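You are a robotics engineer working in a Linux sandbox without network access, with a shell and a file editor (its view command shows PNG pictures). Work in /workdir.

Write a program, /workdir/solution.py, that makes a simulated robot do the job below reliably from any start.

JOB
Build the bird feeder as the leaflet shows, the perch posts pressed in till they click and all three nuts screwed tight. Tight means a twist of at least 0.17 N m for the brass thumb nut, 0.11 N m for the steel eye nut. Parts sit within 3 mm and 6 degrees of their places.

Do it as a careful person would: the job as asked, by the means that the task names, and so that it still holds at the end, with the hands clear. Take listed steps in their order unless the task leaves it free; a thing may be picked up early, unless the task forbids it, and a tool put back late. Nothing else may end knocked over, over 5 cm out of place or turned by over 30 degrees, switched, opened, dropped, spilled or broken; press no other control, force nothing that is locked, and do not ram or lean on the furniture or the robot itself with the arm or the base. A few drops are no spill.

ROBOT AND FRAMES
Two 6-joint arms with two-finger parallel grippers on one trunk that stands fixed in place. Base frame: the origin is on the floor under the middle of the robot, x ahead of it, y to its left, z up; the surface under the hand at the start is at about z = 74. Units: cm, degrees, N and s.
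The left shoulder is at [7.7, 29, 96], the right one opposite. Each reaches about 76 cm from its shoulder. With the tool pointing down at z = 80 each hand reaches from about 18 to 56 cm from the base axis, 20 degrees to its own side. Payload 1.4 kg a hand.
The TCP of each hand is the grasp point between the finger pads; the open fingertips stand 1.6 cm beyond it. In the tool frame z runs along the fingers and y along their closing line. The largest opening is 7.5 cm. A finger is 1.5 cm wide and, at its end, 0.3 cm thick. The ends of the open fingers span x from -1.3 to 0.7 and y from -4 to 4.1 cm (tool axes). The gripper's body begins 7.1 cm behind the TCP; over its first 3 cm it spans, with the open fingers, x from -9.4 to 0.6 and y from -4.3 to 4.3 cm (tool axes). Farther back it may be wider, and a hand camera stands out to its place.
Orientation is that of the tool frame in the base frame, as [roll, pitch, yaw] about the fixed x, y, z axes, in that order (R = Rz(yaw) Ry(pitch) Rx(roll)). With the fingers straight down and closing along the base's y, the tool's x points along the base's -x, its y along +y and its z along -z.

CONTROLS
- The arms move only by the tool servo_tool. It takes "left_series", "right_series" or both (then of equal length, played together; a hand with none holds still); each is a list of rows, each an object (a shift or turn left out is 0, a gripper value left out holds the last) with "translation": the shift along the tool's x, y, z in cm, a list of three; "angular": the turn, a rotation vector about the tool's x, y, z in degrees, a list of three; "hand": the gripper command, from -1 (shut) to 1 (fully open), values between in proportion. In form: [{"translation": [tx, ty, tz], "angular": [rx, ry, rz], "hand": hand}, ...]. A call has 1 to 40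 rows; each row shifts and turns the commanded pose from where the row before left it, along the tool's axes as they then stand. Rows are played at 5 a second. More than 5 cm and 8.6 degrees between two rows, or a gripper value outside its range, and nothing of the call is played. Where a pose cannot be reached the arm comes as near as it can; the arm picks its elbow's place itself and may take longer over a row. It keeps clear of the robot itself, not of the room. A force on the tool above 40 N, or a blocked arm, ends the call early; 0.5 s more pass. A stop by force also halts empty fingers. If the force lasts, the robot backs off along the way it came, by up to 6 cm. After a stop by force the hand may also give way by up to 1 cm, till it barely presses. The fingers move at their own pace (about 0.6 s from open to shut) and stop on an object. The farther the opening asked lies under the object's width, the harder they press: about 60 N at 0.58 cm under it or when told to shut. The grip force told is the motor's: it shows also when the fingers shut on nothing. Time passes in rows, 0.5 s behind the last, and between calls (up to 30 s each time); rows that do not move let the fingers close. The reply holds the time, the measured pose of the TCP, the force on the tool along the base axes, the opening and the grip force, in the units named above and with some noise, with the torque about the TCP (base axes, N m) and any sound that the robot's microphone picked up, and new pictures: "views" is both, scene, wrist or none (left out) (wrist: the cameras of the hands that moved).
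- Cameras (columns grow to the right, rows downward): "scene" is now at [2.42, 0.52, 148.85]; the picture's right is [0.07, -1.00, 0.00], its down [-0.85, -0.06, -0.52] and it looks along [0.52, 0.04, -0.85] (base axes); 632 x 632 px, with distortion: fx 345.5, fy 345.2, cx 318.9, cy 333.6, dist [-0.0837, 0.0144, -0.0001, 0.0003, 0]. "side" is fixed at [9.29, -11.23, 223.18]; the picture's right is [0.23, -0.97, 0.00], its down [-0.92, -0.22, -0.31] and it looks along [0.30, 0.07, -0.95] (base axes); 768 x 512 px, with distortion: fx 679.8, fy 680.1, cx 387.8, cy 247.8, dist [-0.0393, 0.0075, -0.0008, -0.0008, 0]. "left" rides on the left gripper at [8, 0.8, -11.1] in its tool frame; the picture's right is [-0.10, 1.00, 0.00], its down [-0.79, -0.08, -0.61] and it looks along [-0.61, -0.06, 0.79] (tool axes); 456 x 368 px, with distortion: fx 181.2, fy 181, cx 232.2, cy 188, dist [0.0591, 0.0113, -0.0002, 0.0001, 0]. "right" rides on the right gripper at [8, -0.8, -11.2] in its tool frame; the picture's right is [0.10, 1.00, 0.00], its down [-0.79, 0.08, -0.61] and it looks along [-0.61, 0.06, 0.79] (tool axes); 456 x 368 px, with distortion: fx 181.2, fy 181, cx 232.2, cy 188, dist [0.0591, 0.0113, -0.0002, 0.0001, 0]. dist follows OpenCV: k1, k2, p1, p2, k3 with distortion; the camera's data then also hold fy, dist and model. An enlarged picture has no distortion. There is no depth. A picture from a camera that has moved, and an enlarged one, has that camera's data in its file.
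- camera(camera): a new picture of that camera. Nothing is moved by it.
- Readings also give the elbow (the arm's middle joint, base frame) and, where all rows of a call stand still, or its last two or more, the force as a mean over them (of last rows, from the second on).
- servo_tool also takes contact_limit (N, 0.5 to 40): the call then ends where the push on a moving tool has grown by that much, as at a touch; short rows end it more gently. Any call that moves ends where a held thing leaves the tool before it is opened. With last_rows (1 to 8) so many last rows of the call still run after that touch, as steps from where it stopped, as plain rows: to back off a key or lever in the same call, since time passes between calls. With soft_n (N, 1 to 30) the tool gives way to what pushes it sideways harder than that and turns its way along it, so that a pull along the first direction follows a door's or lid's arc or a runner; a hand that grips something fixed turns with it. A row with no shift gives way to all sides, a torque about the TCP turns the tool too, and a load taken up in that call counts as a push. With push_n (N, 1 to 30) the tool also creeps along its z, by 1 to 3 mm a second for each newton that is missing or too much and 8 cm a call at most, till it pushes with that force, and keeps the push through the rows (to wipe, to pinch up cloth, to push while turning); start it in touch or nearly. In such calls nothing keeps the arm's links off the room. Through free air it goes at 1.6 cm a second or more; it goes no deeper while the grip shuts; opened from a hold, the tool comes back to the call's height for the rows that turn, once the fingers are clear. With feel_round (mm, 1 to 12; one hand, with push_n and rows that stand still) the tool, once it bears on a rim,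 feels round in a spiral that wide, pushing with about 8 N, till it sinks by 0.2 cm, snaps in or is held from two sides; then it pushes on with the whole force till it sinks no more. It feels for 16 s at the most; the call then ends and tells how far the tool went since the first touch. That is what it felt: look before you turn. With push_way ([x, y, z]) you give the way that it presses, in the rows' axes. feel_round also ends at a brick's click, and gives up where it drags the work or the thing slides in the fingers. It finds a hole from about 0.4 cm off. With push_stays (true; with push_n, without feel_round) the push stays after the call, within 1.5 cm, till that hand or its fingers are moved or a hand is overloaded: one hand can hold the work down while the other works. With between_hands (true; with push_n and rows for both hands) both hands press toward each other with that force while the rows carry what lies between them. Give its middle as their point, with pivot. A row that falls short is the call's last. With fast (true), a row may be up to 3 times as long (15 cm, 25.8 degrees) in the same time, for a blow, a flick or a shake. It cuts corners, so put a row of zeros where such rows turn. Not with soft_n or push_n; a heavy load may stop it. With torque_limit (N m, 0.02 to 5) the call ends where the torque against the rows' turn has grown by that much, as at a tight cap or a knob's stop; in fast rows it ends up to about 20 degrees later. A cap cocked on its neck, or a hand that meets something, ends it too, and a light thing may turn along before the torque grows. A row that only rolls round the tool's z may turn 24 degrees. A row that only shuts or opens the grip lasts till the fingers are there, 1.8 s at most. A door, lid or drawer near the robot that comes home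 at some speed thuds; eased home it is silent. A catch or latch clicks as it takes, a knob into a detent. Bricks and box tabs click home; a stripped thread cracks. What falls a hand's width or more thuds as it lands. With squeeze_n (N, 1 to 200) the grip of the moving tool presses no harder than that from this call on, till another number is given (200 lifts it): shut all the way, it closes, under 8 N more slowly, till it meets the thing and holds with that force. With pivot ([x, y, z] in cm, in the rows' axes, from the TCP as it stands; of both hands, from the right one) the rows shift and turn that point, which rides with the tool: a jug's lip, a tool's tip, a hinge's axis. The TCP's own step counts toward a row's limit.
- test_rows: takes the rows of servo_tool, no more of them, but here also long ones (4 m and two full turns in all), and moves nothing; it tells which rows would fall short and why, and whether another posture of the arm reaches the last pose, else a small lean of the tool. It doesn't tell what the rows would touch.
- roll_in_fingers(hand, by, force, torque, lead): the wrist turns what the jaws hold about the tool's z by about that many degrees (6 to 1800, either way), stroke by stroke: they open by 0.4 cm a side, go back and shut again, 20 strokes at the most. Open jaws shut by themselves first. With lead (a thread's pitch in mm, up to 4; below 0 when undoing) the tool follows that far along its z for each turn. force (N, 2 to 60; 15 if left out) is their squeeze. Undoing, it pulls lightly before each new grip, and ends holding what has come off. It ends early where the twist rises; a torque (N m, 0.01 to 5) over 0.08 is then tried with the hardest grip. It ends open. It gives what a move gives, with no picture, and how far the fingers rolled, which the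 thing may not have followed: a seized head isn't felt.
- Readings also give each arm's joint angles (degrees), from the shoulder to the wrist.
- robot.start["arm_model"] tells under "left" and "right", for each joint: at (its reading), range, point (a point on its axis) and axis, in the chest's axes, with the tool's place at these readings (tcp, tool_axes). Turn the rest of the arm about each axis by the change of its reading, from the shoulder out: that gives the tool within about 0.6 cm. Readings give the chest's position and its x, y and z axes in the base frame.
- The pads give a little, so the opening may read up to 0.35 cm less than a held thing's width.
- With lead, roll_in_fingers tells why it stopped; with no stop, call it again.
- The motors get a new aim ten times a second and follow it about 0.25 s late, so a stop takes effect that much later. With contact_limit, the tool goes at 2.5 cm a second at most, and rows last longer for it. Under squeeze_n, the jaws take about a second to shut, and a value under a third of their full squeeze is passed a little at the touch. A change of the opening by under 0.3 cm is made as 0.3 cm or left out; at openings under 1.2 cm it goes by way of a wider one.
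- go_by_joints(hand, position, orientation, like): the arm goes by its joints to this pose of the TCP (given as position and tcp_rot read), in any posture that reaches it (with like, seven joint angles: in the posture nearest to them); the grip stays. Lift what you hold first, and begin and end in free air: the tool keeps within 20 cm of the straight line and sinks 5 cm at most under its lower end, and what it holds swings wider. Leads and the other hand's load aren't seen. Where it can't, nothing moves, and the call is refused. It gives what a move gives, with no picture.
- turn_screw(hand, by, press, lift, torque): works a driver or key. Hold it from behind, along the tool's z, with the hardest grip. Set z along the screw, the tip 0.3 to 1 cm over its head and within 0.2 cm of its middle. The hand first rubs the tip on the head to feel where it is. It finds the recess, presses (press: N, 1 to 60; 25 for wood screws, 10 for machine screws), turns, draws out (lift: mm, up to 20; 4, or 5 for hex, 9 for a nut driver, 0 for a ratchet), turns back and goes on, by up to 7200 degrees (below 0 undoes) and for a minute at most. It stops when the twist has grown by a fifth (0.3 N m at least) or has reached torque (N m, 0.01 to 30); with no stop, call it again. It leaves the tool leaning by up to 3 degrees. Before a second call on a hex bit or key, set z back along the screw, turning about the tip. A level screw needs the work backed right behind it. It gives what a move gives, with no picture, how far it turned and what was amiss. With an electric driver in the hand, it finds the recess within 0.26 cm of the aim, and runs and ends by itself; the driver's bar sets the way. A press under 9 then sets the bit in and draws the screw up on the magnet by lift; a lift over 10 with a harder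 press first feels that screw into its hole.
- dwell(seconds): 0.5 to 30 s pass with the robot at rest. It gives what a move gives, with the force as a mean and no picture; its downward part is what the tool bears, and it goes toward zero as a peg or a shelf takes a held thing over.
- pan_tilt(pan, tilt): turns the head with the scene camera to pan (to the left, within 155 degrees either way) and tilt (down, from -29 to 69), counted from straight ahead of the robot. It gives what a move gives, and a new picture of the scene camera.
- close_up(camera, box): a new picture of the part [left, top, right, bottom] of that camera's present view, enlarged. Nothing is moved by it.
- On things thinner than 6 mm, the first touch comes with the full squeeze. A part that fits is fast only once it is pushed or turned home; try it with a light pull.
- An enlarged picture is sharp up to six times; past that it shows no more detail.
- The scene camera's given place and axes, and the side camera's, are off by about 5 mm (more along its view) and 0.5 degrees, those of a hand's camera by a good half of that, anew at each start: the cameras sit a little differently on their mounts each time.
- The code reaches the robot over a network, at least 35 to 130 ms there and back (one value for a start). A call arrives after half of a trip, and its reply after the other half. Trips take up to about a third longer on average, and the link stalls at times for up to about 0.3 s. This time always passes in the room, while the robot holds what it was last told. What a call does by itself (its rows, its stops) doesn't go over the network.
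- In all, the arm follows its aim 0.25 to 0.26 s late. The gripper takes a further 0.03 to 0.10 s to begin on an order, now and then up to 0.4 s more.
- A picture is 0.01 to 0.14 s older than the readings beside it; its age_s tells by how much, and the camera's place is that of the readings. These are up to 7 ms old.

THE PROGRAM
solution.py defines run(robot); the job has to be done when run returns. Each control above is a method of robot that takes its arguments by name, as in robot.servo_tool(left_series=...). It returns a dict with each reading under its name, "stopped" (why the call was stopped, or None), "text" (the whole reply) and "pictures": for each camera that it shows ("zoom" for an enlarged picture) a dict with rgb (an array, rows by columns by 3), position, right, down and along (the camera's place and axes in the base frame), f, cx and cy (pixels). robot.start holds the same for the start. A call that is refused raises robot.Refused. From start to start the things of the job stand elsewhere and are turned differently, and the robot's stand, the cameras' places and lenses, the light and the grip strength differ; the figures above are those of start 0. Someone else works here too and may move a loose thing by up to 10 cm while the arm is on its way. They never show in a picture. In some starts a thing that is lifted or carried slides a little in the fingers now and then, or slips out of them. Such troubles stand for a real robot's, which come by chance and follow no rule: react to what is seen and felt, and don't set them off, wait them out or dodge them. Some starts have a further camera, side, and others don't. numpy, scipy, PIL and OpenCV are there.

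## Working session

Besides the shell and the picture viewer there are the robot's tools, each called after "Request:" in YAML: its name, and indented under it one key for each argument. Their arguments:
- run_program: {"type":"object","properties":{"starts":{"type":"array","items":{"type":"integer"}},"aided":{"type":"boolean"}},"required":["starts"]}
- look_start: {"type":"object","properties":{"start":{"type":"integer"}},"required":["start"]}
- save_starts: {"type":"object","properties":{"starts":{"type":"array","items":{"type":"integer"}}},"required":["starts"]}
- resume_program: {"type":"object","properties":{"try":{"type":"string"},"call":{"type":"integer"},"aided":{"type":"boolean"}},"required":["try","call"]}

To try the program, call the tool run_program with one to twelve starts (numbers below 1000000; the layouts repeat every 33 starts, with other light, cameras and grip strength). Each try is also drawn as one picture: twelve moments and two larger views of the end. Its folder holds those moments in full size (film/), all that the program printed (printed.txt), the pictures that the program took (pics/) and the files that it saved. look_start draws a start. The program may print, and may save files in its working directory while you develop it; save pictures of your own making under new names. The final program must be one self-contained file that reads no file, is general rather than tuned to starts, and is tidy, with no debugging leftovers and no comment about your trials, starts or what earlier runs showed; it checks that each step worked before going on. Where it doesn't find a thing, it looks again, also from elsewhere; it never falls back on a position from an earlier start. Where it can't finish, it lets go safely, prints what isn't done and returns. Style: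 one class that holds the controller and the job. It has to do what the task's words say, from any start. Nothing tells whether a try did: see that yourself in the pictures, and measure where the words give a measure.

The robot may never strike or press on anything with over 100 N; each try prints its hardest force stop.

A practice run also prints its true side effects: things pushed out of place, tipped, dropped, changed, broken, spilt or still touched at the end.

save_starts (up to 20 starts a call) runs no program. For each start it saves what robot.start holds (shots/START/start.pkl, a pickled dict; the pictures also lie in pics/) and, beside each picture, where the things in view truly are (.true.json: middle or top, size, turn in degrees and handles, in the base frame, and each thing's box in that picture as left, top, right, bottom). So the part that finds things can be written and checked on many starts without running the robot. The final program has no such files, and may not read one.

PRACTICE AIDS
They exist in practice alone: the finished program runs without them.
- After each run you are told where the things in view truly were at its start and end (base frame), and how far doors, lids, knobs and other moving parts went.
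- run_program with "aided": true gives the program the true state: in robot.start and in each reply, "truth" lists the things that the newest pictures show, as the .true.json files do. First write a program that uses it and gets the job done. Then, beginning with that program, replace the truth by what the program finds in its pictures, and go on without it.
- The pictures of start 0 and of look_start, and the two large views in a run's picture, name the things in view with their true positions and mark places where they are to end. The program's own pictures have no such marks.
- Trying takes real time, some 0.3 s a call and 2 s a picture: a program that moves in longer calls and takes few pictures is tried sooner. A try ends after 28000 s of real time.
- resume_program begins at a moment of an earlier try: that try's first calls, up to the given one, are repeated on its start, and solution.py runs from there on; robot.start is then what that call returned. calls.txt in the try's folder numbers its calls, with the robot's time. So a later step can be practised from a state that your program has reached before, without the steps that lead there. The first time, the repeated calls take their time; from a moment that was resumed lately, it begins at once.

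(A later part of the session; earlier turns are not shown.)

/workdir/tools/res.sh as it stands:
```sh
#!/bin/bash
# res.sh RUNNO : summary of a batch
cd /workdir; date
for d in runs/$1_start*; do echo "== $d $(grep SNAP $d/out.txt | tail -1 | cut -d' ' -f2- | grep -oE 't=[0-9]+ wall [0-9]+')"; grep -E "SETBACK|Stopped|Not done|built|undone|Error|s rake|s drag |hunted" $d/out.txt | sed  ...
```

Request:
run_program:
  starts: [46,47,48,51,52,64,77,86,87,88,89,111]

```text
start 46: the program ran to its end; ended at 1715 s after 1383 calls; force stops 0; side effects: none; picture: runs/046_start46/film.png
truly, at the start (base frame, cm): feeder floor middle [47.0, -0.3, 82.5], turned -99.0 degrees; seed wedge middle [26.9, 8.9, 75.8], turned 10.0 degrees; steel seed pan middle [29.8, -7.6, 74.9], turned -87.0 degrees; blue water cup middle [67.7, -40.9, 75.5], turned -136.0 degrees; perch rail middle [32.1, 29.9, 74.5], turned -87.0 degrees; hopper end middle [53.2, -21.4, 80.8], turned -89.0 degrees; clear hopper pane middle [50.6, -32.1, 78.4], turned -89.0 degrees; steel seed pan middle [30.6, -23.7, 74.9], turned -164.0 degrees; blue water cup middle [22.4, -43.1, 75.5], turned -142.0 degrees; perch rail middle [45.6, 33.7, 74.5], turned -100.0 degrees; hopper end middle [53.6, -42.6, 80.8], turned 91.0 degrees; clear hopper pane middle [56.2, -32.0, 78.4], turned -89.0 degrees; green feeder roof middle [67.0, 36.4, 76.7], turned 151.0 degrees; hanger bar middle [25.9, 23.6, 74.8], turned 101.0 degrees; green perch post middle [29.3, -47.0, 74.8], turned 123.0 degrees; green perch post middle [22.3, -32.2, 74.8], turned 59.0 degrees
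truly, at the end (base frame, cm): feeder floor middle [39.1, 0.9, 82.5], turned -99.0 degrees; seed wedge middle [39.2, 0.8, 76.8], turned 81.0 degrees; steel seed pan middle [34.2, 1.6, 75.9], turned -99.0 degrees; blue water cup middle [40.9, 12.5, 76.5], turned 36.0 degrees; perch rail middle [31.0, 2.2, 78.3], turned -99.0 degrees; hopper end middle [40.2, 8.2, 81.2], turned -99.0 degrees; clear hopper pane middle [42.4, 0.4, 81.8], turned -99.0 degrees; steel seed pan middle [43.9, 0.1, 75.9], turned -99.0 degrees; blue water cup middle [37.3, -10.8, 76.5], turned 118.0 degrees; perch rail middle [47.2, -0.4, 78.3], turned 81.0 degrees; hopper end middle [38.0, -6.4, 81.2], turned 80.0 degrees; clear hopper pane middle [35.7, 1.4, 81.8], turned 81.0 degrees; green feeder roof middle [39.1, 1.0, 86.5], turned 81.0 degrees; hanger bar middle [39.1, 0.9, 90.1], turned 81.0 degrees; green perch post middle [48.8, 9.5, 77.1], turned 91.0 degrees; green perch post middle [32.6, 12.1, 77.1], turned 66.0 degrees

start 47: the program ran to its end; ended at 939 s after 821 calls; force stops 0; side effects: none; picture: runs/046_start47/film.png
truly, at the start (base frame, cm): feeder floor middle [49.3, 1.9, 82.5], turned -88.0 degrees; seed wedge middle [33.5, 9.5, 75.8], turned 92.0 degrees; steel seed pan middle [32.7, -5.1, 74.9], turned -94.0 degrees; blue water cup middle [50.3, -46.5, 75.5], turned 4.0 degrees; perch rail middle [38.0, 30.7, 74.5], turned -80.0 degrees; hopper end middle [59.4, -18.4, 80.8], turned -94.0 degrees; clear hopper pane middle [55.8, -28.7, 78.4], turned -94.0 degrees; steel seed pan middle [39.5, -24.1, 74.9], turned -95.0 degrees; blue water cup middle [38.8, -45.3, 75.5], turned -5.0 degrees; perch rail middle [44.2, 34.6,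 74.5], turned -94.0 degrees; hopper end middle [57.7, -39.5, 80.8], turned 86.0 degrees; clear hopper pane middle [61.3, -29.2, 78.4], turned -94.0 degrees; green feeder roof middle [60.5, 37.7, 76.7], turned -12.0 degrees; hanger bar middle [30.3, 39.1, 74.8], turned -87.0 degrees; green perch post middle [32.3, -43.1, 74.8], turned -156.0 degrees; green perch post middle [66.8, 0.0, 74.8], turned 173.0 degrees
truly, at the end (base frame, cm): feeder floor middle [40.7, 1.1, 82.5], turned -88.0 degrees; seed wedge middle [40.8, 1.1, 76.8], turned 92.0 degrees; steel seed pan middle [35.8, 1.0, 75.9], turned -88.0 degrees; blue water cup middle [40.3, 13.0, 76.5], turned -84.0 degrees; perch rail middle [32.5, 0.8, 78.3], turned -88.0 degrees; hopper end middle [40.4, 8.5, 81.2], turned -87.0 degrees; clear hopper pane middle [55.7, -18.6, 78.4], turned -95.0 degrees; steel seed pan middle [45.7, 1.4, 75.9], turned -88.0 degrees; blue water cup middle [41.1, -10.7, 76.5], turned 73.0 degrees; perch rail middle [48.9, 1.5, 78.3], turned 92.0 degrees; hopper end middle [41.0, -6.3, 81.2], turned 92.0 degrees; clear hopper pane middle [61.3, -19.0, 78.4], turned -95.0 degrees; green feeder roof middle [60.5, 37.7, 76.7], turned -12.0 degrees; hanger bar middle [30.3, 39.1, 74.8], turned -87.0 degrees; green perch post middle [32.9, -9.2, 77.1], turned -88.0 degrees; green perch post middle [32.2, 10.8, 77.1], turned 100.0 degrees

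start 48: the program ran to its end; ended at 1822 s after 1511 calls; force stops 0; side effects: none; picture: runs/046_start48/film.png
truly, at the start (base frame, cm): feeder floor middle [50.4, 4.2, 82.5], turned -88.0 degrees; seed wedge middle [32.3, 15.2, 75.8], turned 53.0 degrees; steel seed pan middle [31.3, -5.2, 74.9], turned 81.0 degrees; blue water cup middle [43.3, -50.9, 75.5], turned 104.0 degrees; perch rail middle [38.5, 34.5, 74.5], turned -90.0 degrees; hopper end middle [57.0, -18.6, 80.8], turned -92.0 degrees; clear hopper pane middle [53.9, -29.1, 78.4], turned -92.0 degrees; steel seed pan middle [38.3, -19.6, 74.9], turned 94.0 degrees; blue water cup middle [30.1, -32.9, 75.5], turned -168.0 degrees; perch rail middle [45.7, 37.8, 74.5], turned 90.0 degrees; hopper end middle [56.4, -39.8, 80.8], turned 88.0 degrees; clear hopper pane middle [59.5, -29.3, 78.4], turned -92.0 degrees; green feeder roof middle [60.4, 39.9, 76.7], turned 175.0 degrees; hanger bar middle [32.5, 35.8, 74.8], turned -79.0 degrees; green perch post middle [72.8, -29.6, 74.8], turned -109.0 degrees; green perch post middle [40.7, -45.4, 74.8], turned -1.0 degrees
truly, at the end (base frame, cm): feeder floor middle [40.0, 3.5, 82.5], turned -87.0 degrees; seed wedge middle [40.1, 3.5, 76.8], turned -87.0 degrees; steel seed pan middle [44.9, 3.7, 75.9], turned 93.0 degrees; blue water cup middle [39.5, 15.3, 76.5], turned 123.0 degrees; perch rail middle [31.8, 3.1, 78.3], turned -87.0 degrees; hopper end middle [39.7, 10.9, 81.2], turned -87.0 degrees; clear hopper pane middle [43.4, 3.7, 81.8], turned -87.0 degrees; steel seed pan middle [35.1, 3.2, 75.9], turned 93.0 degrees; blue water cup middle [40.7, -8.3, 76.5], turned -180.0 degrees; perch rail middle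 [48.2, 3.9, 78.3], turned -87.0 degrees; hopper end middle [40.4, -3.8, 81.2], turned 93.0 degrees; clear hopper pane middle [36.6, 3.3, 81.8], turned -87.0 degrees; green feeder roof middle [40.0, 3.5, 86.5], turned 93.0 degrees; hanger bar middle [40.1, 3.5, 90.1], turned 93.0 degrees; green perch post middle [48.7, -6.1, 77.1], turned -176.0 degrees; green perch post middle [32.4, -6.9, 77.1], turned -83.0 degrees

start 51: the program ran to its end; ended at 1618 s after 1397 calls; force stops 0; side effects: none; picture: runs/046_start51/film.png
truly, at the start (base frame, cm): feeder floor middle [43.0, -2.0, 82.5], turned -90.0 degrees; seed wedge middle [27.3, 5.8, 75.8], turned -91.0 degrees; steel seed pan middle [25.9, -11.4, 74.9], turned 115.0 degrees; blue water cup middle [33.7, -36.4, 75.5], turned 120.0 degrees; perch rail middle [36.0, 32.2, 74.5], turned -98.0 degrees; hopper end middle [53.1, -22.4, 80.8], turned -87.0 degrees; clear hopper pane middle [50.8, -33.2, 78.4], turned -87.0 degrees; steel seed pan middle [27.3, -25.5, 74.9], turned -90.0 degrees; blue water cup middle [30.8, -49.7, 75.5], turned -62.0 degrees; perch rail middle [55.0, 20.3, 74.5], turned -172.0 degrees; hopper end middle [54.0, -43.6, 80.8], turned 93.0 degrees; clear hopper pane middle [56.4, -32.9, 78.4], turned -87.0 degrees; green feeder roof middle [51.7, 38.0, 76.7], turned 113.0 degrees; hanger bar middle [28.0, 31.6, 74.8], turned -83.0 degrees; green perch post middle [22.6, -33.8, 74.8], turned -100.0 degrees; green perch post middle [33.9, -23.9, 74.8], turned -61.0 degrees
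truly, at the end (base frame, cm): feeder floor middle [43.2, -1.7, 82.5], turned -89.0 degrees; seed wedge middle [43.2, -1.7, 76.8], turned -89.0 degrees; steel seed pan middle [48.1, -1.5, 75.9], turned 91.0 degrees; blue water cup middle [42.9, 10.1, 76.5], turned 33.0 degrees; perch rail middle [35.0, -1.8, 78.3], turned 91.0 degrees; hopper end middle [43.1, 5.7, 81.2], turned -89.0 degrees; clear hopper pane middle [46.6, -1.6, 81.8], turned -89.0 degrees; steel seed pan middle [38.3, -1.8, 75.9], turned -89.0 degrees; blue water cup middle [43.4, -13.4, 76.5], turned -179.0 degrees; perch rail middle [51.3, -1.5, 78.3], turned 91.0 degrees; hopper end middle [43.3, -9.1, 81.2], turned 91.0 degrees; clear hopper pane middle [39.9, -1.8, 81.8], turned 91.0 degrees; green feeder roof middle [43.3, -1.7, 86.5], turned 91.0 degrees; hanger bar middle [43.3, -1.7, 90.1], turned -89.0 degrees; green perch post middle [34.8, 8.2, 77.1], turned -105.0 degrees; green perch post middle [51.2, 8.4, 77.1], turned 79.0 degrees

start 52: the program ran to its end; ended at 1837 s after 1491 calls; force stops 0; side effects: none; picture: runs/046_start52/film.png
truly, at the start (base frame, cm): feeder floor middle [49.2, 4.0, 82.5], turned -88.0 degrees; seed wedge middle [32.0, 13.0, 75.8], turned 119.0 degrees; steel seed pan middle [33.1, -1.0, 74.9], turned 116.0 degrees; blue water cup middle [54.4, -50.5, 75.5], turned 68.0 degrees; perch rail middle [37.5, 33.2, 74.5], turned -79.0 degrees; hopper end middle [56.1, -19.4, 80.8], turned -89.0 degrees; clear hopper pane middle [53.4, -30.0, 78.4], turned -89.0 degrees; steel seed pan middle [28.5, -26.1, 74.9], turned 85.0 degrees; blue water cup middle [41.3, -25.8, 75.5], turned -90.0 degrees; perch rail middle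 [43.2, 34.7, 74.5], turned -90.0 degrees; hopper end middle [56.3, -40.6, 80.8], turned 91.0 degrees; clear hopper pane middle [59.0, -30.0, 78.4], turned -89.0 degrees; green feeder roof middle [59.6, 40.0, 76.7], turned -46.0 degrees; hanger bar middle [29.5, 38.1, 74.8], turned -74.0 degrees; green perch post middle [67.5, -27.0, 74.8], turned 128.0 degrees; green perch post middle [63.5, -6.1, 74.8], turned 158.0 degrees
truly, at the end (base frame, cm): feeder floor middle [40.0, 2.4, 82.5], turned -88.0 degrees; seed wedge middle [40.0, 2.3, 76.8], turned 92.0 degrees; steel seed pan middle [44.9, 2.5, 75.9], turned 91.0 degrees; blue water cup middle [39.7, 14.1, 76.5], turned -4.0 degrees; perch rail middle [31.8, 2.2, 78.3], turned -89.0 degrees; hopper end middle [39.8, 9.7, 81.2], turned -88.0 degrees; clear hopper pane middle [43.3, 2.5, 81.8], turned 92.0 degrees; steel seed pan middle [35.1, 2.3, 75.9], turned 92.0 degrees; blue water cup middle [40.3, -9.4, 76.5], turned -58.0 degrees; perch rail middle [48.2, 2.6, 78.3], turned 92.0 degrees; hopper end middle [40.2, -5.1, 81.2], turned 92.0 degrees; clear hopper pane middle [36.6, 2.2, 81.8], turned -88.0 degrees; green feeder roof middle [40.0, 2.3, 86.5], turned -89.0 degrees; hanger bar middle [40.1, 2.5, 90.1], turned 91.0 degrees; green perch post middle [32.1, -7.9, 77.1], turned -51.0 degrees; green perch post middle [48.0, 12.6, 77.1], turned 78.0 degrees

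start 64: the program ran to its end; ended at 1822 s after 1505 calls; force stops 0; side effects: none; picture: runs/046_start64/film.png
truly, at the start (base frame, cm): feeder floor middle [45.9, 1.5, 82.5], turned -90.0 degrees; seed wedge middle [32.1, 2.7, 75.8], turned -85.0 degrees; steel seed pan middle [29.5, -11.9, 74.9], turned -86.0 degrees; blue water cup middle [43.8, -57.1, 75.5], turned -86.0 degrees; perch rail middle [39.6, 33.1, 74.5], turned -93.0 degrees; hopper end middle [58.5, -24.3, 80.8], turned -81.0 degrees; clear hopper pane middle [57.3, -35.2, 78.4], turned -81.0 degrees; steel seed pan middle [36.1, -25.6, 74.9], turned 92.0 degrees; blue water cup middle [32.1, -46.6, 75.5], turned 168.0 degrees; perch rail middle [45.5, 31.4, 74.5], turned -92.0 degrees; hopper end middle [61.8, -45.2, 80.8], turned 99.0 degrees; clear hopper pane middle [62.9, -34.3, 78.4], turned -81.0 degrees; green feeder roof middle [60.0, 29.4, 76.7], turned -7.0 degrees; hanger bar middle [34.3, 30.3, 74.8], turned 93.0 degrees; green perch post middle [46.1, -49.7, 74.8], turned -97.0 degrees; green perch post middle [43.1, -44.8, 74.8], turned -163.0 degrees
truly, at the end (base frame, cm): feeder floor middle [39.5, 2.5, 82.5], turned -90.0 degrees; seed wedge middle [39.6, 2.5, 76.8], turned -91.0 degrees; steel seed pan middle [34.6, 2.5, 75.9], turned -91.0 degrees; blue water cup middle [39.7, 14.3, 76.5], turned 33.0 degrees; perch rail middle [31.4, 2.6, 78.3], turned -90.0 degrees; hopper end middle [39.6, 9.8, 81.2], turned -91.0 degrees; clear hopper pane middle [36.2, 2.5, 81.8], turned 90.0 degrees; steel seed pan middle [44.4, 2.5, 75.9], turned 90.0 degrees; blue water cup middle [39.4, -9.3, 76.5], turned -132.0 degrees; perch rail middle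 [47.8, 2.4, 78.3], turned 90.0 degrees; hopper end middle [39.5, -4.9, 81.2], turned 90.0 degrees; clear hopper pane middle [42.9, 2.4, 81.8], turned 90.0 degrees; green feeder roof middle [39.6, 2.5, 86.5], turned -90.0 degrees; hanger bar middle [39.6, 2.5, 90.1], turned -90.0 degrees; green perch post middle [47.8, 12.4, 77.1], turned 86.0 degrees; green perch post middle [31.4, 12.6, 77.1], turned 78.0 degrees

start 77: the program ran to its end; ended at 564 s after 428 calls; force stops 0; side effects: gr post2 is still touched; picture: runs/046_start77/film.png
truly, at the start (base frame, cm): feeder floor middle [43.9, -1.1, 82.5], turned -94.0 degrees; seed wedge middle [27.4, 14.7, 75.8], turned 86.0 degrees; steel seed pan middle [28.1, -8.6, 74.9], turned -94.0 degrees; blue water cup middle [33.1, -35.7, 75.5], turned -2.0 degrees; perch rail middle [33.5, 29.5, 74.5], turned -90.0 degrees; hopper end middle [54.2, -22.3, 80.8], turned -87.0 degrees; clear hopper pane middle [51.9, -33.0, 78.4], turned -87.0 degrees; steel seed pan middle [27.1, -24.0, 74.9], turned 52.0 degrees; blue water cup middle [31.3, -43.4, 75.5], turned 160.0 degrees; perch rail middle [47.8, 25.4, 74.5], turned -22.0 degrees; hopper end middle [55.3, -43.5, 80.8], turned 93.0 degrees; clear hopper pane middle [57.5, -32.8, 78.4], turned -87.0 degrees; green feeder roof middle [44.0, 45.0, 76.7], turned -92.0 degrees; hanger bar middle [27.7, 36.1, 74.8], turned -105.0 degrees; green perch post middle [46.2, -53.7, 74.8], turned 43.0 degrees; green perch post middle [43.9, -47.8, 74.8], turned 141.0 degrees
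truly, at the end (base frame, cm): feeder floor middle [39.5, -0.1, 82.5], turned -94.0 degrees; seed wedge middle [39.6, -0.2, 76.8], turned 86.0 degrees; steel seed pan middle [44.5, -0.5, 75.9], turned -94.0 degrees; blue water cup middle [33.1, -35.7, 75.5], turned -2.0 degrees; perch rail middle [33.5, 29.5, 74.5], turned -90.0 degrees; hopper end middle [54.2, -22.3, 80.8], turned -87.0 degrees; clear hopper pane middle [51.9, -33.0, 78.4], turned -87.0 degrees; steel seed pan middle [34.6, 0.3, 75.9], turned 86.0 degrees; blue water cup middle [31.3, -43.4, 75.5], turned 160.0 degrees; perch rail middle [47.8, 25.4, 74.5], turned -22.0 degrees; hopper end middle [55.3, -43.5, 80.8], turned 93.0 degrees; clear hopper pane middle [57.5, -32.8, 78.4], turned -87.0 degrees; green feeder roof middle [44.0, 45.0, 76.7], turned -92.0 degrees; hanger bar middle [27.7, 36.1, 74.8], turned -105.0 degrees; green perch post middle [48.5, 9.3, 77.1], turned 84.0 degrees; green perch post middle [30.6, -9.4, 77.1], turned 104.0 degrees

start 86: the program ran to its end; ended at 1813 s after 1558 calls; force stops 0; side effects: none; picture: runs/046_start86/film.png
truly, at the start (base frame, cm): feeder floor middle [48.9, -2.9, 82.5], turned 97.0 degrees; seed wedge middle [28.8, 7.2, 75.8], turned -176.0 degrees; steel seed pan middle [28.9, -11.1, 74.9], turned -103.0 degrees; blue water cup middle [33.7, -41.3, 75.5], turned 100.0 degrees; perch rail middle [24.1, 33.9, 74.5], turned -88.0 degrees; hopper end middle [52.4, -27.5, 80.8], turned -89.0 degrees; clear hopper pane middle [49.7, -38.2, 78.4], turned -89.0 degrees; steel seed pan middle [27.0, -25.0, 74.9], turned -95.0 degrees; blue water cup middle [40.6, -50.4, 75.5], turned 137.0 degrees; perch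 rail middle [44.8, 29.1, 74.5], turned -94.0 degrees; hopper end middle [52.6, -48.7, 80.8], turned 91.0 degrees; clear hopper pane middle [55.3, -38.1, 78.4], turned -89.0 degrees; green feeder roof middle [67.1, 29.7, 76.7], turned 18.0 degrees; hanger bar middle [28.6, 31.4, 74.8], turned -90.0 degrees; green perch post middle [22.4, -9.1, 74.8], turned -122.0 degrees; green perch post middle [63.0, -47.9, 74.8], turned -159.0 degrees
truly, at the end (base frame, cm): feeder floor middle [38.6, -1.8, 82.5], turned 96.0 degrees; seed wedge middle [38.6, -1.8, 76.8], turned 96.0 degrees; steel seed pan middle [43.4, -1.3, 75.9], turned -84.0 degrees; blue water cup middle [37.4, 9.9, 76.5], turned -28.0 degrees; perch rail middle [30.5, -2.6, 78.3], turned 96.0 degrees; hopper end middle [37.8, 5.6, 81.2], turned -83.0 degrees; clear hopper pane middle [41.9, -1.3, 81.8], turned -84.0 degrees; steel seed pan middle [33.6, -2.2, 75.9], turned -84.0 degrees; blue water cup middle [39.8, -13.5, 76.5], turned 99.0 degrees; perch rail middle [46.7, -1.0, 78.3], turned 96.0 degrees; hopper end middle [39.4, -9.2, 81.2], turned 96.0 degrees; clear hopper pane middle [35.2, -2.2, 81.8], turned 96.0 degrees; green feeder roof middle [38.5, -1.8, 86.5], turned -84.0 degrees; hanger bar middle [38.5, -1.7, 90.1], turned 96.0 degrees; green perch post middle [29.4, 7.3, 77.1], turned 48.0 degrees; green perch post middle [47.8, -10.9, 77.1], turned -70.0 degrees

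start 87: the program ran to its end; ended at 1132 s after 943 calls; force stops 1, the hardest at 40 N; side effects: gr peg block was pushed out of place; picture: runs/046_start87/film.png
truly, at the start (base frame, cm): feeder floor middle [46.8, 8.6, 82.5], turned 98.0 degrees; seed wedge middle [26.5, 16.3, 75.8], turned -88.0 degrees; steel seed pan middle [28.4, 1.2, 74.9], turned -111.0 degrees; blue water cup middle [41.7, -39.4, 75.5], turned 176.0 degrees; perch rail middle [43.9, 40.7, 74.5], turned -91.0 degrees; hopper end middle [51.6, -12.1, 80.8], turned -89.0 degrees; clear hopper pane middle [49.0, -22.7, 78.4], turned -89.0 degrees; steel seed pan middle [24.5, -21.2, 74.9], turned 100.0 degrees; blue water cup middle [32.9, -21.6, 75.5], turned -115.0 degrees; perch rail middle [34.9, 37.8, 74.5], turned -90.0 degrees; hopper end middle [51.9, -33.3, 80.8], turned 91.0 degrees; clear hopper pane middle [54.6, -22.6, 78.4], turned -89.0 degrees; green feeder roof middle [62.1, 47.9, 76.7], turned -51.0 degrees; hanger bar middle [28.0, 47.3, 74.8], turned 80.0 degrees; green perch post middle [35.6, -34.7, 74.8], turned -45.0 degrees; green perch post middle [60.9, -2.6, 74.8], turned 71.0 degrees
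truly, at the end (base frame, cm): feeder floor middle [36.2, 5.6, 82.5], turned 98.0 degrees; seed wedge middle [36.3, 5.6, 76.8], turned -82.0 degrees; steel seed pan middle [41.1, 6.2, 75.9], turned -82.0 degrees; blue water cup middle [37.9, -6.1, 76.5], turned -147.0 degrees; perch rail middle [28.1, 4.4, 78.3], turned -82.0 degrees; hopper end middle [35.1, 12.9, 81.2], turned -82.0 degrees; clear hopper pane middle [39.5, 6.1, 81.8], turned -82.0 degrees; steel seed pan middle [31.3, 4.8, 75.9], turned 98.0 degrees; blue water cup middle [34.6, 17.2, 76.5], turned 162.0 degrees; perch rail middle [44.3, 6.6, 78.3], turned -82.0 degrees; hopper end middle [37.1, -1.7, 81.2], turned 98.0 degrees; clear hopper pane middle [32.7, 5.2, 81.8], turned 98.0 degrees; green feeder roof middle [59.5, 45.4, 76.7], turned -54.0 degrees; hanger bar middle [28.0, 47.3, 74.8], turned 80.0 degrees; green perch post middle [26.7, 14.3, 77.1], turned 80.0 degrees; green perch post middle [43.0, 16.6, 77.1], turned 86.0 degrees

start 88: the program ran to its end; ended at 1675 s after 1329 calls; force stops 0; side effects: none; picture: runs/046_start88/film.png
truly, at the start (base frame, cm): feeder floor middle [46.9, 1.1, 82.5], turned -93.0 degrees; seed wedge middle [30.6, 5.7, 75.8], turned -119.0 degrees; steel seed pan middle [32.9, -11.4, 74.9], turned -92.0 degrees; blue water cup middle [68.0, -49.4, 75.5], turned -91.0 degrees; perch rail middle [37.3, 34.1, 74.5], turned -88.0 degrees; hopper end middle [55.7, -24.4, 80.8], turned -90.0 degrees; clear hopper pane middle [52.9, -35.0, 78.4], turned -90.0 degrees; steel seed pan middle [35.7, -25.3, 74.9], turned -92.0 degrees; blue water cup middle [40.0, -46.3, 75.5], turned 171.0 degrees; perch rail middle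 [42.0, 29.7, 74.5], turned -90.0 degrees; hopper end middle [55.7, -45.6, 80.8], turned 90.0 degrees; clear hopper pane middle [58.5, -35.0, 78.4], turned -90.0 degrees; green feeder roof middle [56.9, 38.7, 76.7], turned 178.0 degrees; hanger bar middle [32.5, 26.5, 74.8], turned -88.0 degrees; green perch post middle [62.7, -8.7, 74.8], turned -128.0 degrees; green perch post middle [39.2, -56.7, 74.8], turned -82.0 degrees
truly, at the end (base frame, cm): feeder floor middle [37.6, 0.3, 82.5], turned -93.0 degrees; seed wedge middle [37.6, 0.3, 76.8], turned -93.0 degrees; steel seed pan middle [32.6, 0.5, 75.9], turned -93.0 degrees; blue water cup middle [38.3, 12.1, 76.5], turned -91.0 degrees; perch rail middle [29.4, 0.7, 78.3], turned -93.0 degrees; hopper end middle [38.0, 7.6, 81.2], turned -94.0 degrees; clear hopper pane middle [40.9, 0.1, 81.8], turned -94.0 degrees; steel seed pan middle [42.5, 0.0, 75.9], turned -94.0 degrees; blue water cup middle [36.9, -11.6, 76.5], turned -176.0 degrees; perch rail middle [45.7, -0.2, 78.3], turned 87.0 degrees; hopper end middle [37.1, -7.1, 81.2], turned 86.0 degrees; clear hopper pane middle [34.1, 0.4, 81.8], turned 86.0 degrees; green feeder roof middle [37.5, 0.3, 86.5], turned 87.0 degrees; hanger bar middle [37.5, 0.2, 90.1], turned 86.0 degrees; green perch post middle [45.1, -10.2, 77.1], turned -155.0 degrees; green perch post middle [46.3, 9.8, 77.1], turned 82.0 degrees

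start 89: the program ran to its end; ended at 1605 s after 1376 calls; force stops 0; side effects: none; picture: runs/046_start89/film.png
truly, at the start (base frame, cm): feeder floor middle [43.0, -2.0, 82.5], turned -90.0 degrees; seed wedge middle [28.1, 6.6, 75.8], turned -109.0 degrees; steel seed pan middle [26.6, -9.6, 74.9], turned -74.0 degrees; blue water cup middle [46.5, -53.6, 75.5], turned 164.0 degrees; perch rail middle [34.7, 27.9, 74.5], turned -91.0 degrees; hopper end middle [51.2, -24.2, 80.8], turned -86.0 degrees; clear hopper pane middle [49.2, -35.0, 78.4], turned -86.0 degrees; steel seed pan middle [27.9, -31.0, 74.9], turned -94.0 degrees; blue water cup middle [34.2, -30.9, 75.5], turned 90.0 degrees; perch rail middle [39.4, 33.3, 74.5], turned -90.0 degrees; hopper end middle [52.8, -45.3, 80.8], turned 94.0 degrees; clear hopper pane middle [54.8, -34.6, 78.4], turned -86.0 degrees; green feeder roof middle [53.1, 31.4, 76.7], turned 113.0 degrees; hanger bar middle [26.5, 32.2, 74.8], turned 112.0 degrees; green perch post middle [42.2, -20.6, 76.7], turned -96.0 degrees; green perch post middle [62.2, -18.4, 74.8], turned -150.0 degrees
truly, at the end (base frame, cm): feeder floor middle [45.2, -2.6, 82.5], turned -94.0 degrees; seed wedge middle [45.2, -2.7, 76.8], turned -94.0 degrees; steel seed pan middle [50.1, -3.1, 75.9], turned -94.0 degrees; blue water cup middle [46.0, 9.1, 76.5], turned 101.0 degrees; perch rail middle [37.1, -2.1, 78.3], turned -94.0 degrees; hopper end middle [45.8, 4.7, 81.2], turned -94.0 degrees; clear hopper pane middle [48.6, -2.9, 81.8], turned 86.0 degrees; steel seed pan middle [40.4, -2.4, 75.9], turned -94.0 degrees; blue water cup middle [44.5, -14.4, 76.5], turned 133.0 degrees; perch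 rail middle [53.4, -3.2, 78.3], turned 86.0 degrees; hopper end middle [44.8, -10.1, 81.2], turned 86.0 degrees; clear hopper pane middle [41.8, -2.5, 81.8], turned 86.0 degrees; green feeder roof middle [45.3, -2.7, 86.5], turned 86.0 degrees; hanger bar middle [45.3, -2.6, 90.1], turned 86.0 degrees; green perch post middle [37.7, 7.9, 77.1], turned -63.0 degrees; green perch post middle [52.7, -13.2, 77.1], turned -91.0 degrees

start 111: the program ran to its end; ended at 434 s after 372 calls; force stops 0; side effects: none; picture: runs/046_start111/film.png
truly, at the start (base frame, cm): feeder floor middle [66.7, 10.4, 82.5], turned 92.0 degrees; seed wedge middle [47.4, 22.5, 75.8], turned -8.0 degrees; steel seed pan middle [46.0, 7.5, 74.9], turned 7.0 degrees; blue water cup middle [41.0, -28.1, 75.5], turned 178.0 degrees; perch rail middle [49.1, 38.3, 74.5], turned -97.0 degrees; hopper end middle [68.6, -11.2, 80.8], turned -89.0 degrees; clear hopper pane middle [66.0, -21.8, 78.4], turned -89.0 degrees; steel seed pan middle [47.2, -15.6, 74.9], turned 80.0 degrees; blue water cup middle [55.4, -36.4, 75.5], turned -92.0 degrees; perch rail middle [53.7, 39.5, 74.5], turned -90.0 degrees; hopper end middle [69.0, -32.3, 80.8], turned 91.0 degrees; clear hopper pane middle [71.6, -21.7, 78.4], turned -89.0 degrees; green feeder roof middle [64.4, 47.2, 76.7], turned 89.0 degrees; hanger bar middle [42.2, 40.2, 74.8], turned -101.0 degrees; green perch post middle [79.0, -38.6, 74.8], turned 162.0 degrees; green perch post middle [48.2, -6.2, 74.8], turned -178.0 degrees
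truly, at the end (base frame, cm): feeder floor middle [66.7, 10.4, 82.5], turned 92.0 degrees; seed wedge middle [43.4, 13.2, 75.8], turned 80.0 degrees; steel seed pan middle [67.1, 31.2, 74.9], turned 1.0 degrees; blue water cup middle [41.0, -28.1, 75.5], turned 178.0 degrees; perch rail middle [49.1, 38.3, 74.5], turned -97.0 degrees; hopper end middle [68.6, -11.2, 80.8], turned -89.0 degrees; clear hopper pane middle [66.0, -21.8, 78.4], turned -89.0 degrees; steel seed pan middle [47.2, -15.6, 74.9], turned 80.0 degrees; blue water cup middle [55.4, -36.4, 75.5], turned -92.0 degrees; perch rail middle [53.7, 39.5, 74.5], turned -90.0 degrees; hopper end middle [69.0, -32.3, 80.8], turned 91.0 degrees; clear hopper pane middle [71.6, -21.7, 78.4], turned -89.0 degrees; green feeder roof middle [64.4, 47.2, 76.7], turned 89.0 degrees; hanger bar middle [42.2, 40.2, 74.8], turned -101.0 degrees; green perch post middle [79.0, -38.6, 74.8], turned 162.0 degrees; green perch post middle [46.7, -34.7, 76.0], turned -117.0 degrees
```

```bash
cd /workdir; tools/res.sh 046
```

```text
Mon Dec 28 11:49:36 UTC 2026
== runs/046_start111 t=429 wall 683
#131 166s drag floor [-13.   0.   0.] None
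#131 166s SETBACK there is no hold on the floor [install, bring_floor_in_reach, ease, drag]
#333 405s SETBACK wedge cannot be brought to its place [install]
#348 414s SETBACK there is no place to put rail 1 [install, bring_floor_in_reach, ease, drag, clear_lane, set_aside]
#360 422s SETBACK there is no place to put rail 1 [install, bring_floor_in_reach, ease, drag, clear_lane, set_aside]
#372 429s SETBACK there is no place to put rail 1 [install, bring_floor_in_reach, ease, drag, clear_lane, set_aside]
    elif w[0]=='setback': print('#%d %.0fs SETBACK'%(s.robot.n,s.robot.t),w[1],[(f.name,f.lineno) for f in traceback.extract_tb(w[1].__traceback__)[1:]] if isinstance(w[1],Trouble) else trac
AssertionError: enough
== runs/046_start46 t=1709 wall 3158
#150 179s drag floor [-8.  1.  0.] ('pan 2', 'right', (3.834556082628976))
hunted; missing []
hunted; missing []
The bird feeder is built.
== runs/046_start47 t=935 wall 1650
#159 191s drag floor [-9. -1.  0.] ('pan 2', 'right', (3.877421993658593))
#310 390s SETBACK post 1 sits badly in the fingers [install, carry_out, deliver]
#323 403s SETBACK post 1 sits badly in the fingers [install, deliver]
#390 475s drag rack [ 0. 10.  0.] ('end 1', 'right', (0.6566229963169764))
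#767 908s SETBACK the right arm is too short for a pose [install, carry_out, pick, close_on, glide, commanded]
#782 918s SETBACK pane 2 cannot be brought to its place [install]
#795 924s SETBACK pane 2 cannot be brought to its place [install]
#808 929s SETBACK pane 2 cannot be brought to its place [install]
#821 935s SETBACK pane 2 cannot be brought to its place [install]
    elif w[0]=='setback': print('#%d %.0fs SETBACK'%(s.robot.n,s.robot.t),w[1],[(f.name,f.lineno) for f in traceback.extract_tb(w[1].__traceback__)[1:]] if isinstance(w[1],Trouble) else trac
AssertionError: enough
== runs/046_start48 t=1811 wall 3282
#46 41s drag floor [0. 4. 0.] ('floor', 'left', (2.2363301973944507))
#114 120s SETBACK a part slipped out of the fingers [install, carry_out, deliver, fit_in, bring_over, hover, travel, go, play, play]
#171 200s SETBACK a part slipped out of the fingers [install, carry_out, pick, lift_out, lift, slide, nudge, play, play]
#214 248s drag floor [-11.  -5.   0.] ('pan 1', 'right', (4.276762765183503))
#309 391s SETBACK post 3 is not where it was [install, carry_out, pick, close_on, make_sure]
#437 550s drag rack [0. 6. 0.] ('end 1', 'right', (0.4238513437378845))
#768 945s drag rack [0. 3. 0.] ('pane 1', 'right', (0.7306464715528447))
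#974 1160s SETBACK a part slipped out of the fingers [install, carry_out, deliver, fit_in, start_nut, bring_over, hover, travel, go, play, play]
#1488 1789s drag rack [-0.12 -9.35  0.  ] ('rack', 'right', (1.1758659523933808))
The bird feeder is built.
== runs/046_start51 t=1614 wall 3275
#358 431s SETBACK post 1 sits badly in the fingers [install, carry_out, pick]
#370 440s SETBACK post 1 sits badly in the fingers [install, deliver]
The bird feeder is built.
== runs/046_start52 t=1826 wall 3325
#206 245s drag floor [-10.  -1.   0.] ('pan 1', 'right', (3.852936895085435))
#387 482s drag rack [0. 3. 0.] ('end 2', 'right', (0.3663260879425482))
#408 516s rake post 2 right 12.176063878955691 [-2.55  1.59  0.  ] 57.499999999999986
#422 549s raked None [3.1, -0.1, 2.2]
#434 560s drag rack [0. 3. 0.] ('end 2', 'right', (0.37636374592959365))
#819 1037s drag rack [-3. -3.  0.] ('pane 2', 'right', (0.5208534240617236))
#1343 1644s SETBACK the left arm is too short for a pose [install, carry_out, deliver, fit_in, start_nut, swing, commanded]
#1450 1789s drag rack [ 2.73 -3.43  0.  ] ('rack', 'right', (2.9600188405093286))
The bird feeder is built.
== runs/046_start64 t=1812 wall 3479
#145 166s drag floor [-6.  1.  0.] ('pan 1', 'left', (4.004946306810457))
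#741 887s drag rack [-3.  3.  0.] ('rack', 'right', (3.132808580092657))
#1169 1409s SETBACK out of reach [install, carry_out, deliver, fit_in, start_nut, swing]
#1486 1794s drag rack [ 2.79 -2.88  0.  ] ('rack', 'right', (2.8721785506747364))
The bird feeder is built.
== runs/046_start77 t=562 wall 924
#107 117s SETBACK pan 1 is not where it was [install, carry_out, pick, close_on, make_sure]
#150 164s drag floor [-4.  1.  0.] ('pan 2', 'left', (1.721074883207779))
#385 534s SETBACK post 4 sits badly in the fingers [install, carry_out, deliver]
#398 547s SETBACK post 4 sits badly in the fingers [install, deliver]
#408 551s SETBACK there is no place to put post 4 [recover, set_aside]
#418 558s SETBACK post 4 sits badly in the fingers [install, deliver]
#428 562s SETBACK there is no place to put post 4 [recover, set_aside]
    elif w[0]=='setback': print('#%d %.0fs SETBACK'%(s.robot.n,s.robot.t),w[1],[(f.name,f.lineno) for f in traceback.extract_tb(w[1].__traceback__)[1:]] if isinstance(w[1],Trouble) else trac
AssertionError: enough
== runs/046_start86 t=1803 wall 3455
#214 244s SETBACK pan 2 does not go in [install, carry_out, deliver, fit_in, lead_in]
#316 358s SETBACK pan 2 does not go in [install, deliver, fit_in, lead_in]
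#397 464s drag floor [-10.   1.   0.] ('pan 1', 'right', (4.055531799793971))
#598 730s drag rack [0. 6. 0.] ('end 2', 'right', (0.23473077812243734))
#1535 1784s drag rack [ 0.03 -6.06  0.  ] ('rack', 'right', (1.5024478385016127))
The bird feeder is built.
== runs/046_start87 t=1132 wall 1959
#159 190s drag floor [-7. -3.  0.] ('pan 2', 'left', (4.044545925822979))
#166 196s SETBACK the left arm is too short for a pose [centre_floor, ease, drag, close_on, home_in, nudge, commanded]
#180 207s drag floor [-11.  -3.   0.] ('pan 1', 'right', (1.795148309470618))
#332 407s drag rack [-5.  0.  0.] ('pane 1', 'right', (0.25821905693243397))
#846 1019s SETBACK the left arm is too short for a pose [install, carry_out, pick, close_on, glide, commanded]
#865 1039s SETBACK the left arm is too short for a pose [install, carry_out, pick, close_on, glide, commanded]
#884 1060s SETBACK the left arm is too short for a pose [install, carry_out, pick, close_on, glide, commanded]
#899 1079s SETBACK stopped in row 23 (left hand): the arm was blocked [install, carry_out, pick, close_on, hover, travel, go, insist]
#913 1089s rake roof left 2.845749216334718 [-5.94 -0.81  0.  ] 32.0
#926 1112s raked None [2.8, 0.7, 1.9]
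#943 1132s SETBACK the left arm is too short for a pose [install, carry_out, pick, close_on, glide, commanded]
    elif w[0]=='setback': print('#%d %.0fs SETBACK'%(s.robot.n,s.robot.t),w[1],[(f.name,f.lineno) for f in traceback.extract_tb(w[1].__traceback__)[1:]] if isinstance(w[1],Trouble) else trac
AssertionError: enough
== runs/046_start88 t=1669 wall 3214
#93 120s SETBACK a part slipped out of the fingers [install, carry_out, pick, lift_out, lift, slide, nudge, play, play]
#165 199s drag floor [-9. -1.  0.] ('pan 1', 'right', (2.351197391349025))
#562 726s SETBACK a part slipped out of the fingers [install, carry_out, deliver, put_down, hover, travel, go, play, play]
hunted; missing ['cup 2']
hunted; missing ['cup 2']
hunted; missing []
hunted; missing []
The bird feeder is built.
== runs/046_start89 t=1600 wall 3162
#728 820s SETBACK roof has been moved [install, carry_out, pick, close_on, make_sure]
#1044 1198s SETBACK the left arm is too short for a pose [fasten, tighten, swing, commanded]
The bird feeder is built.
```

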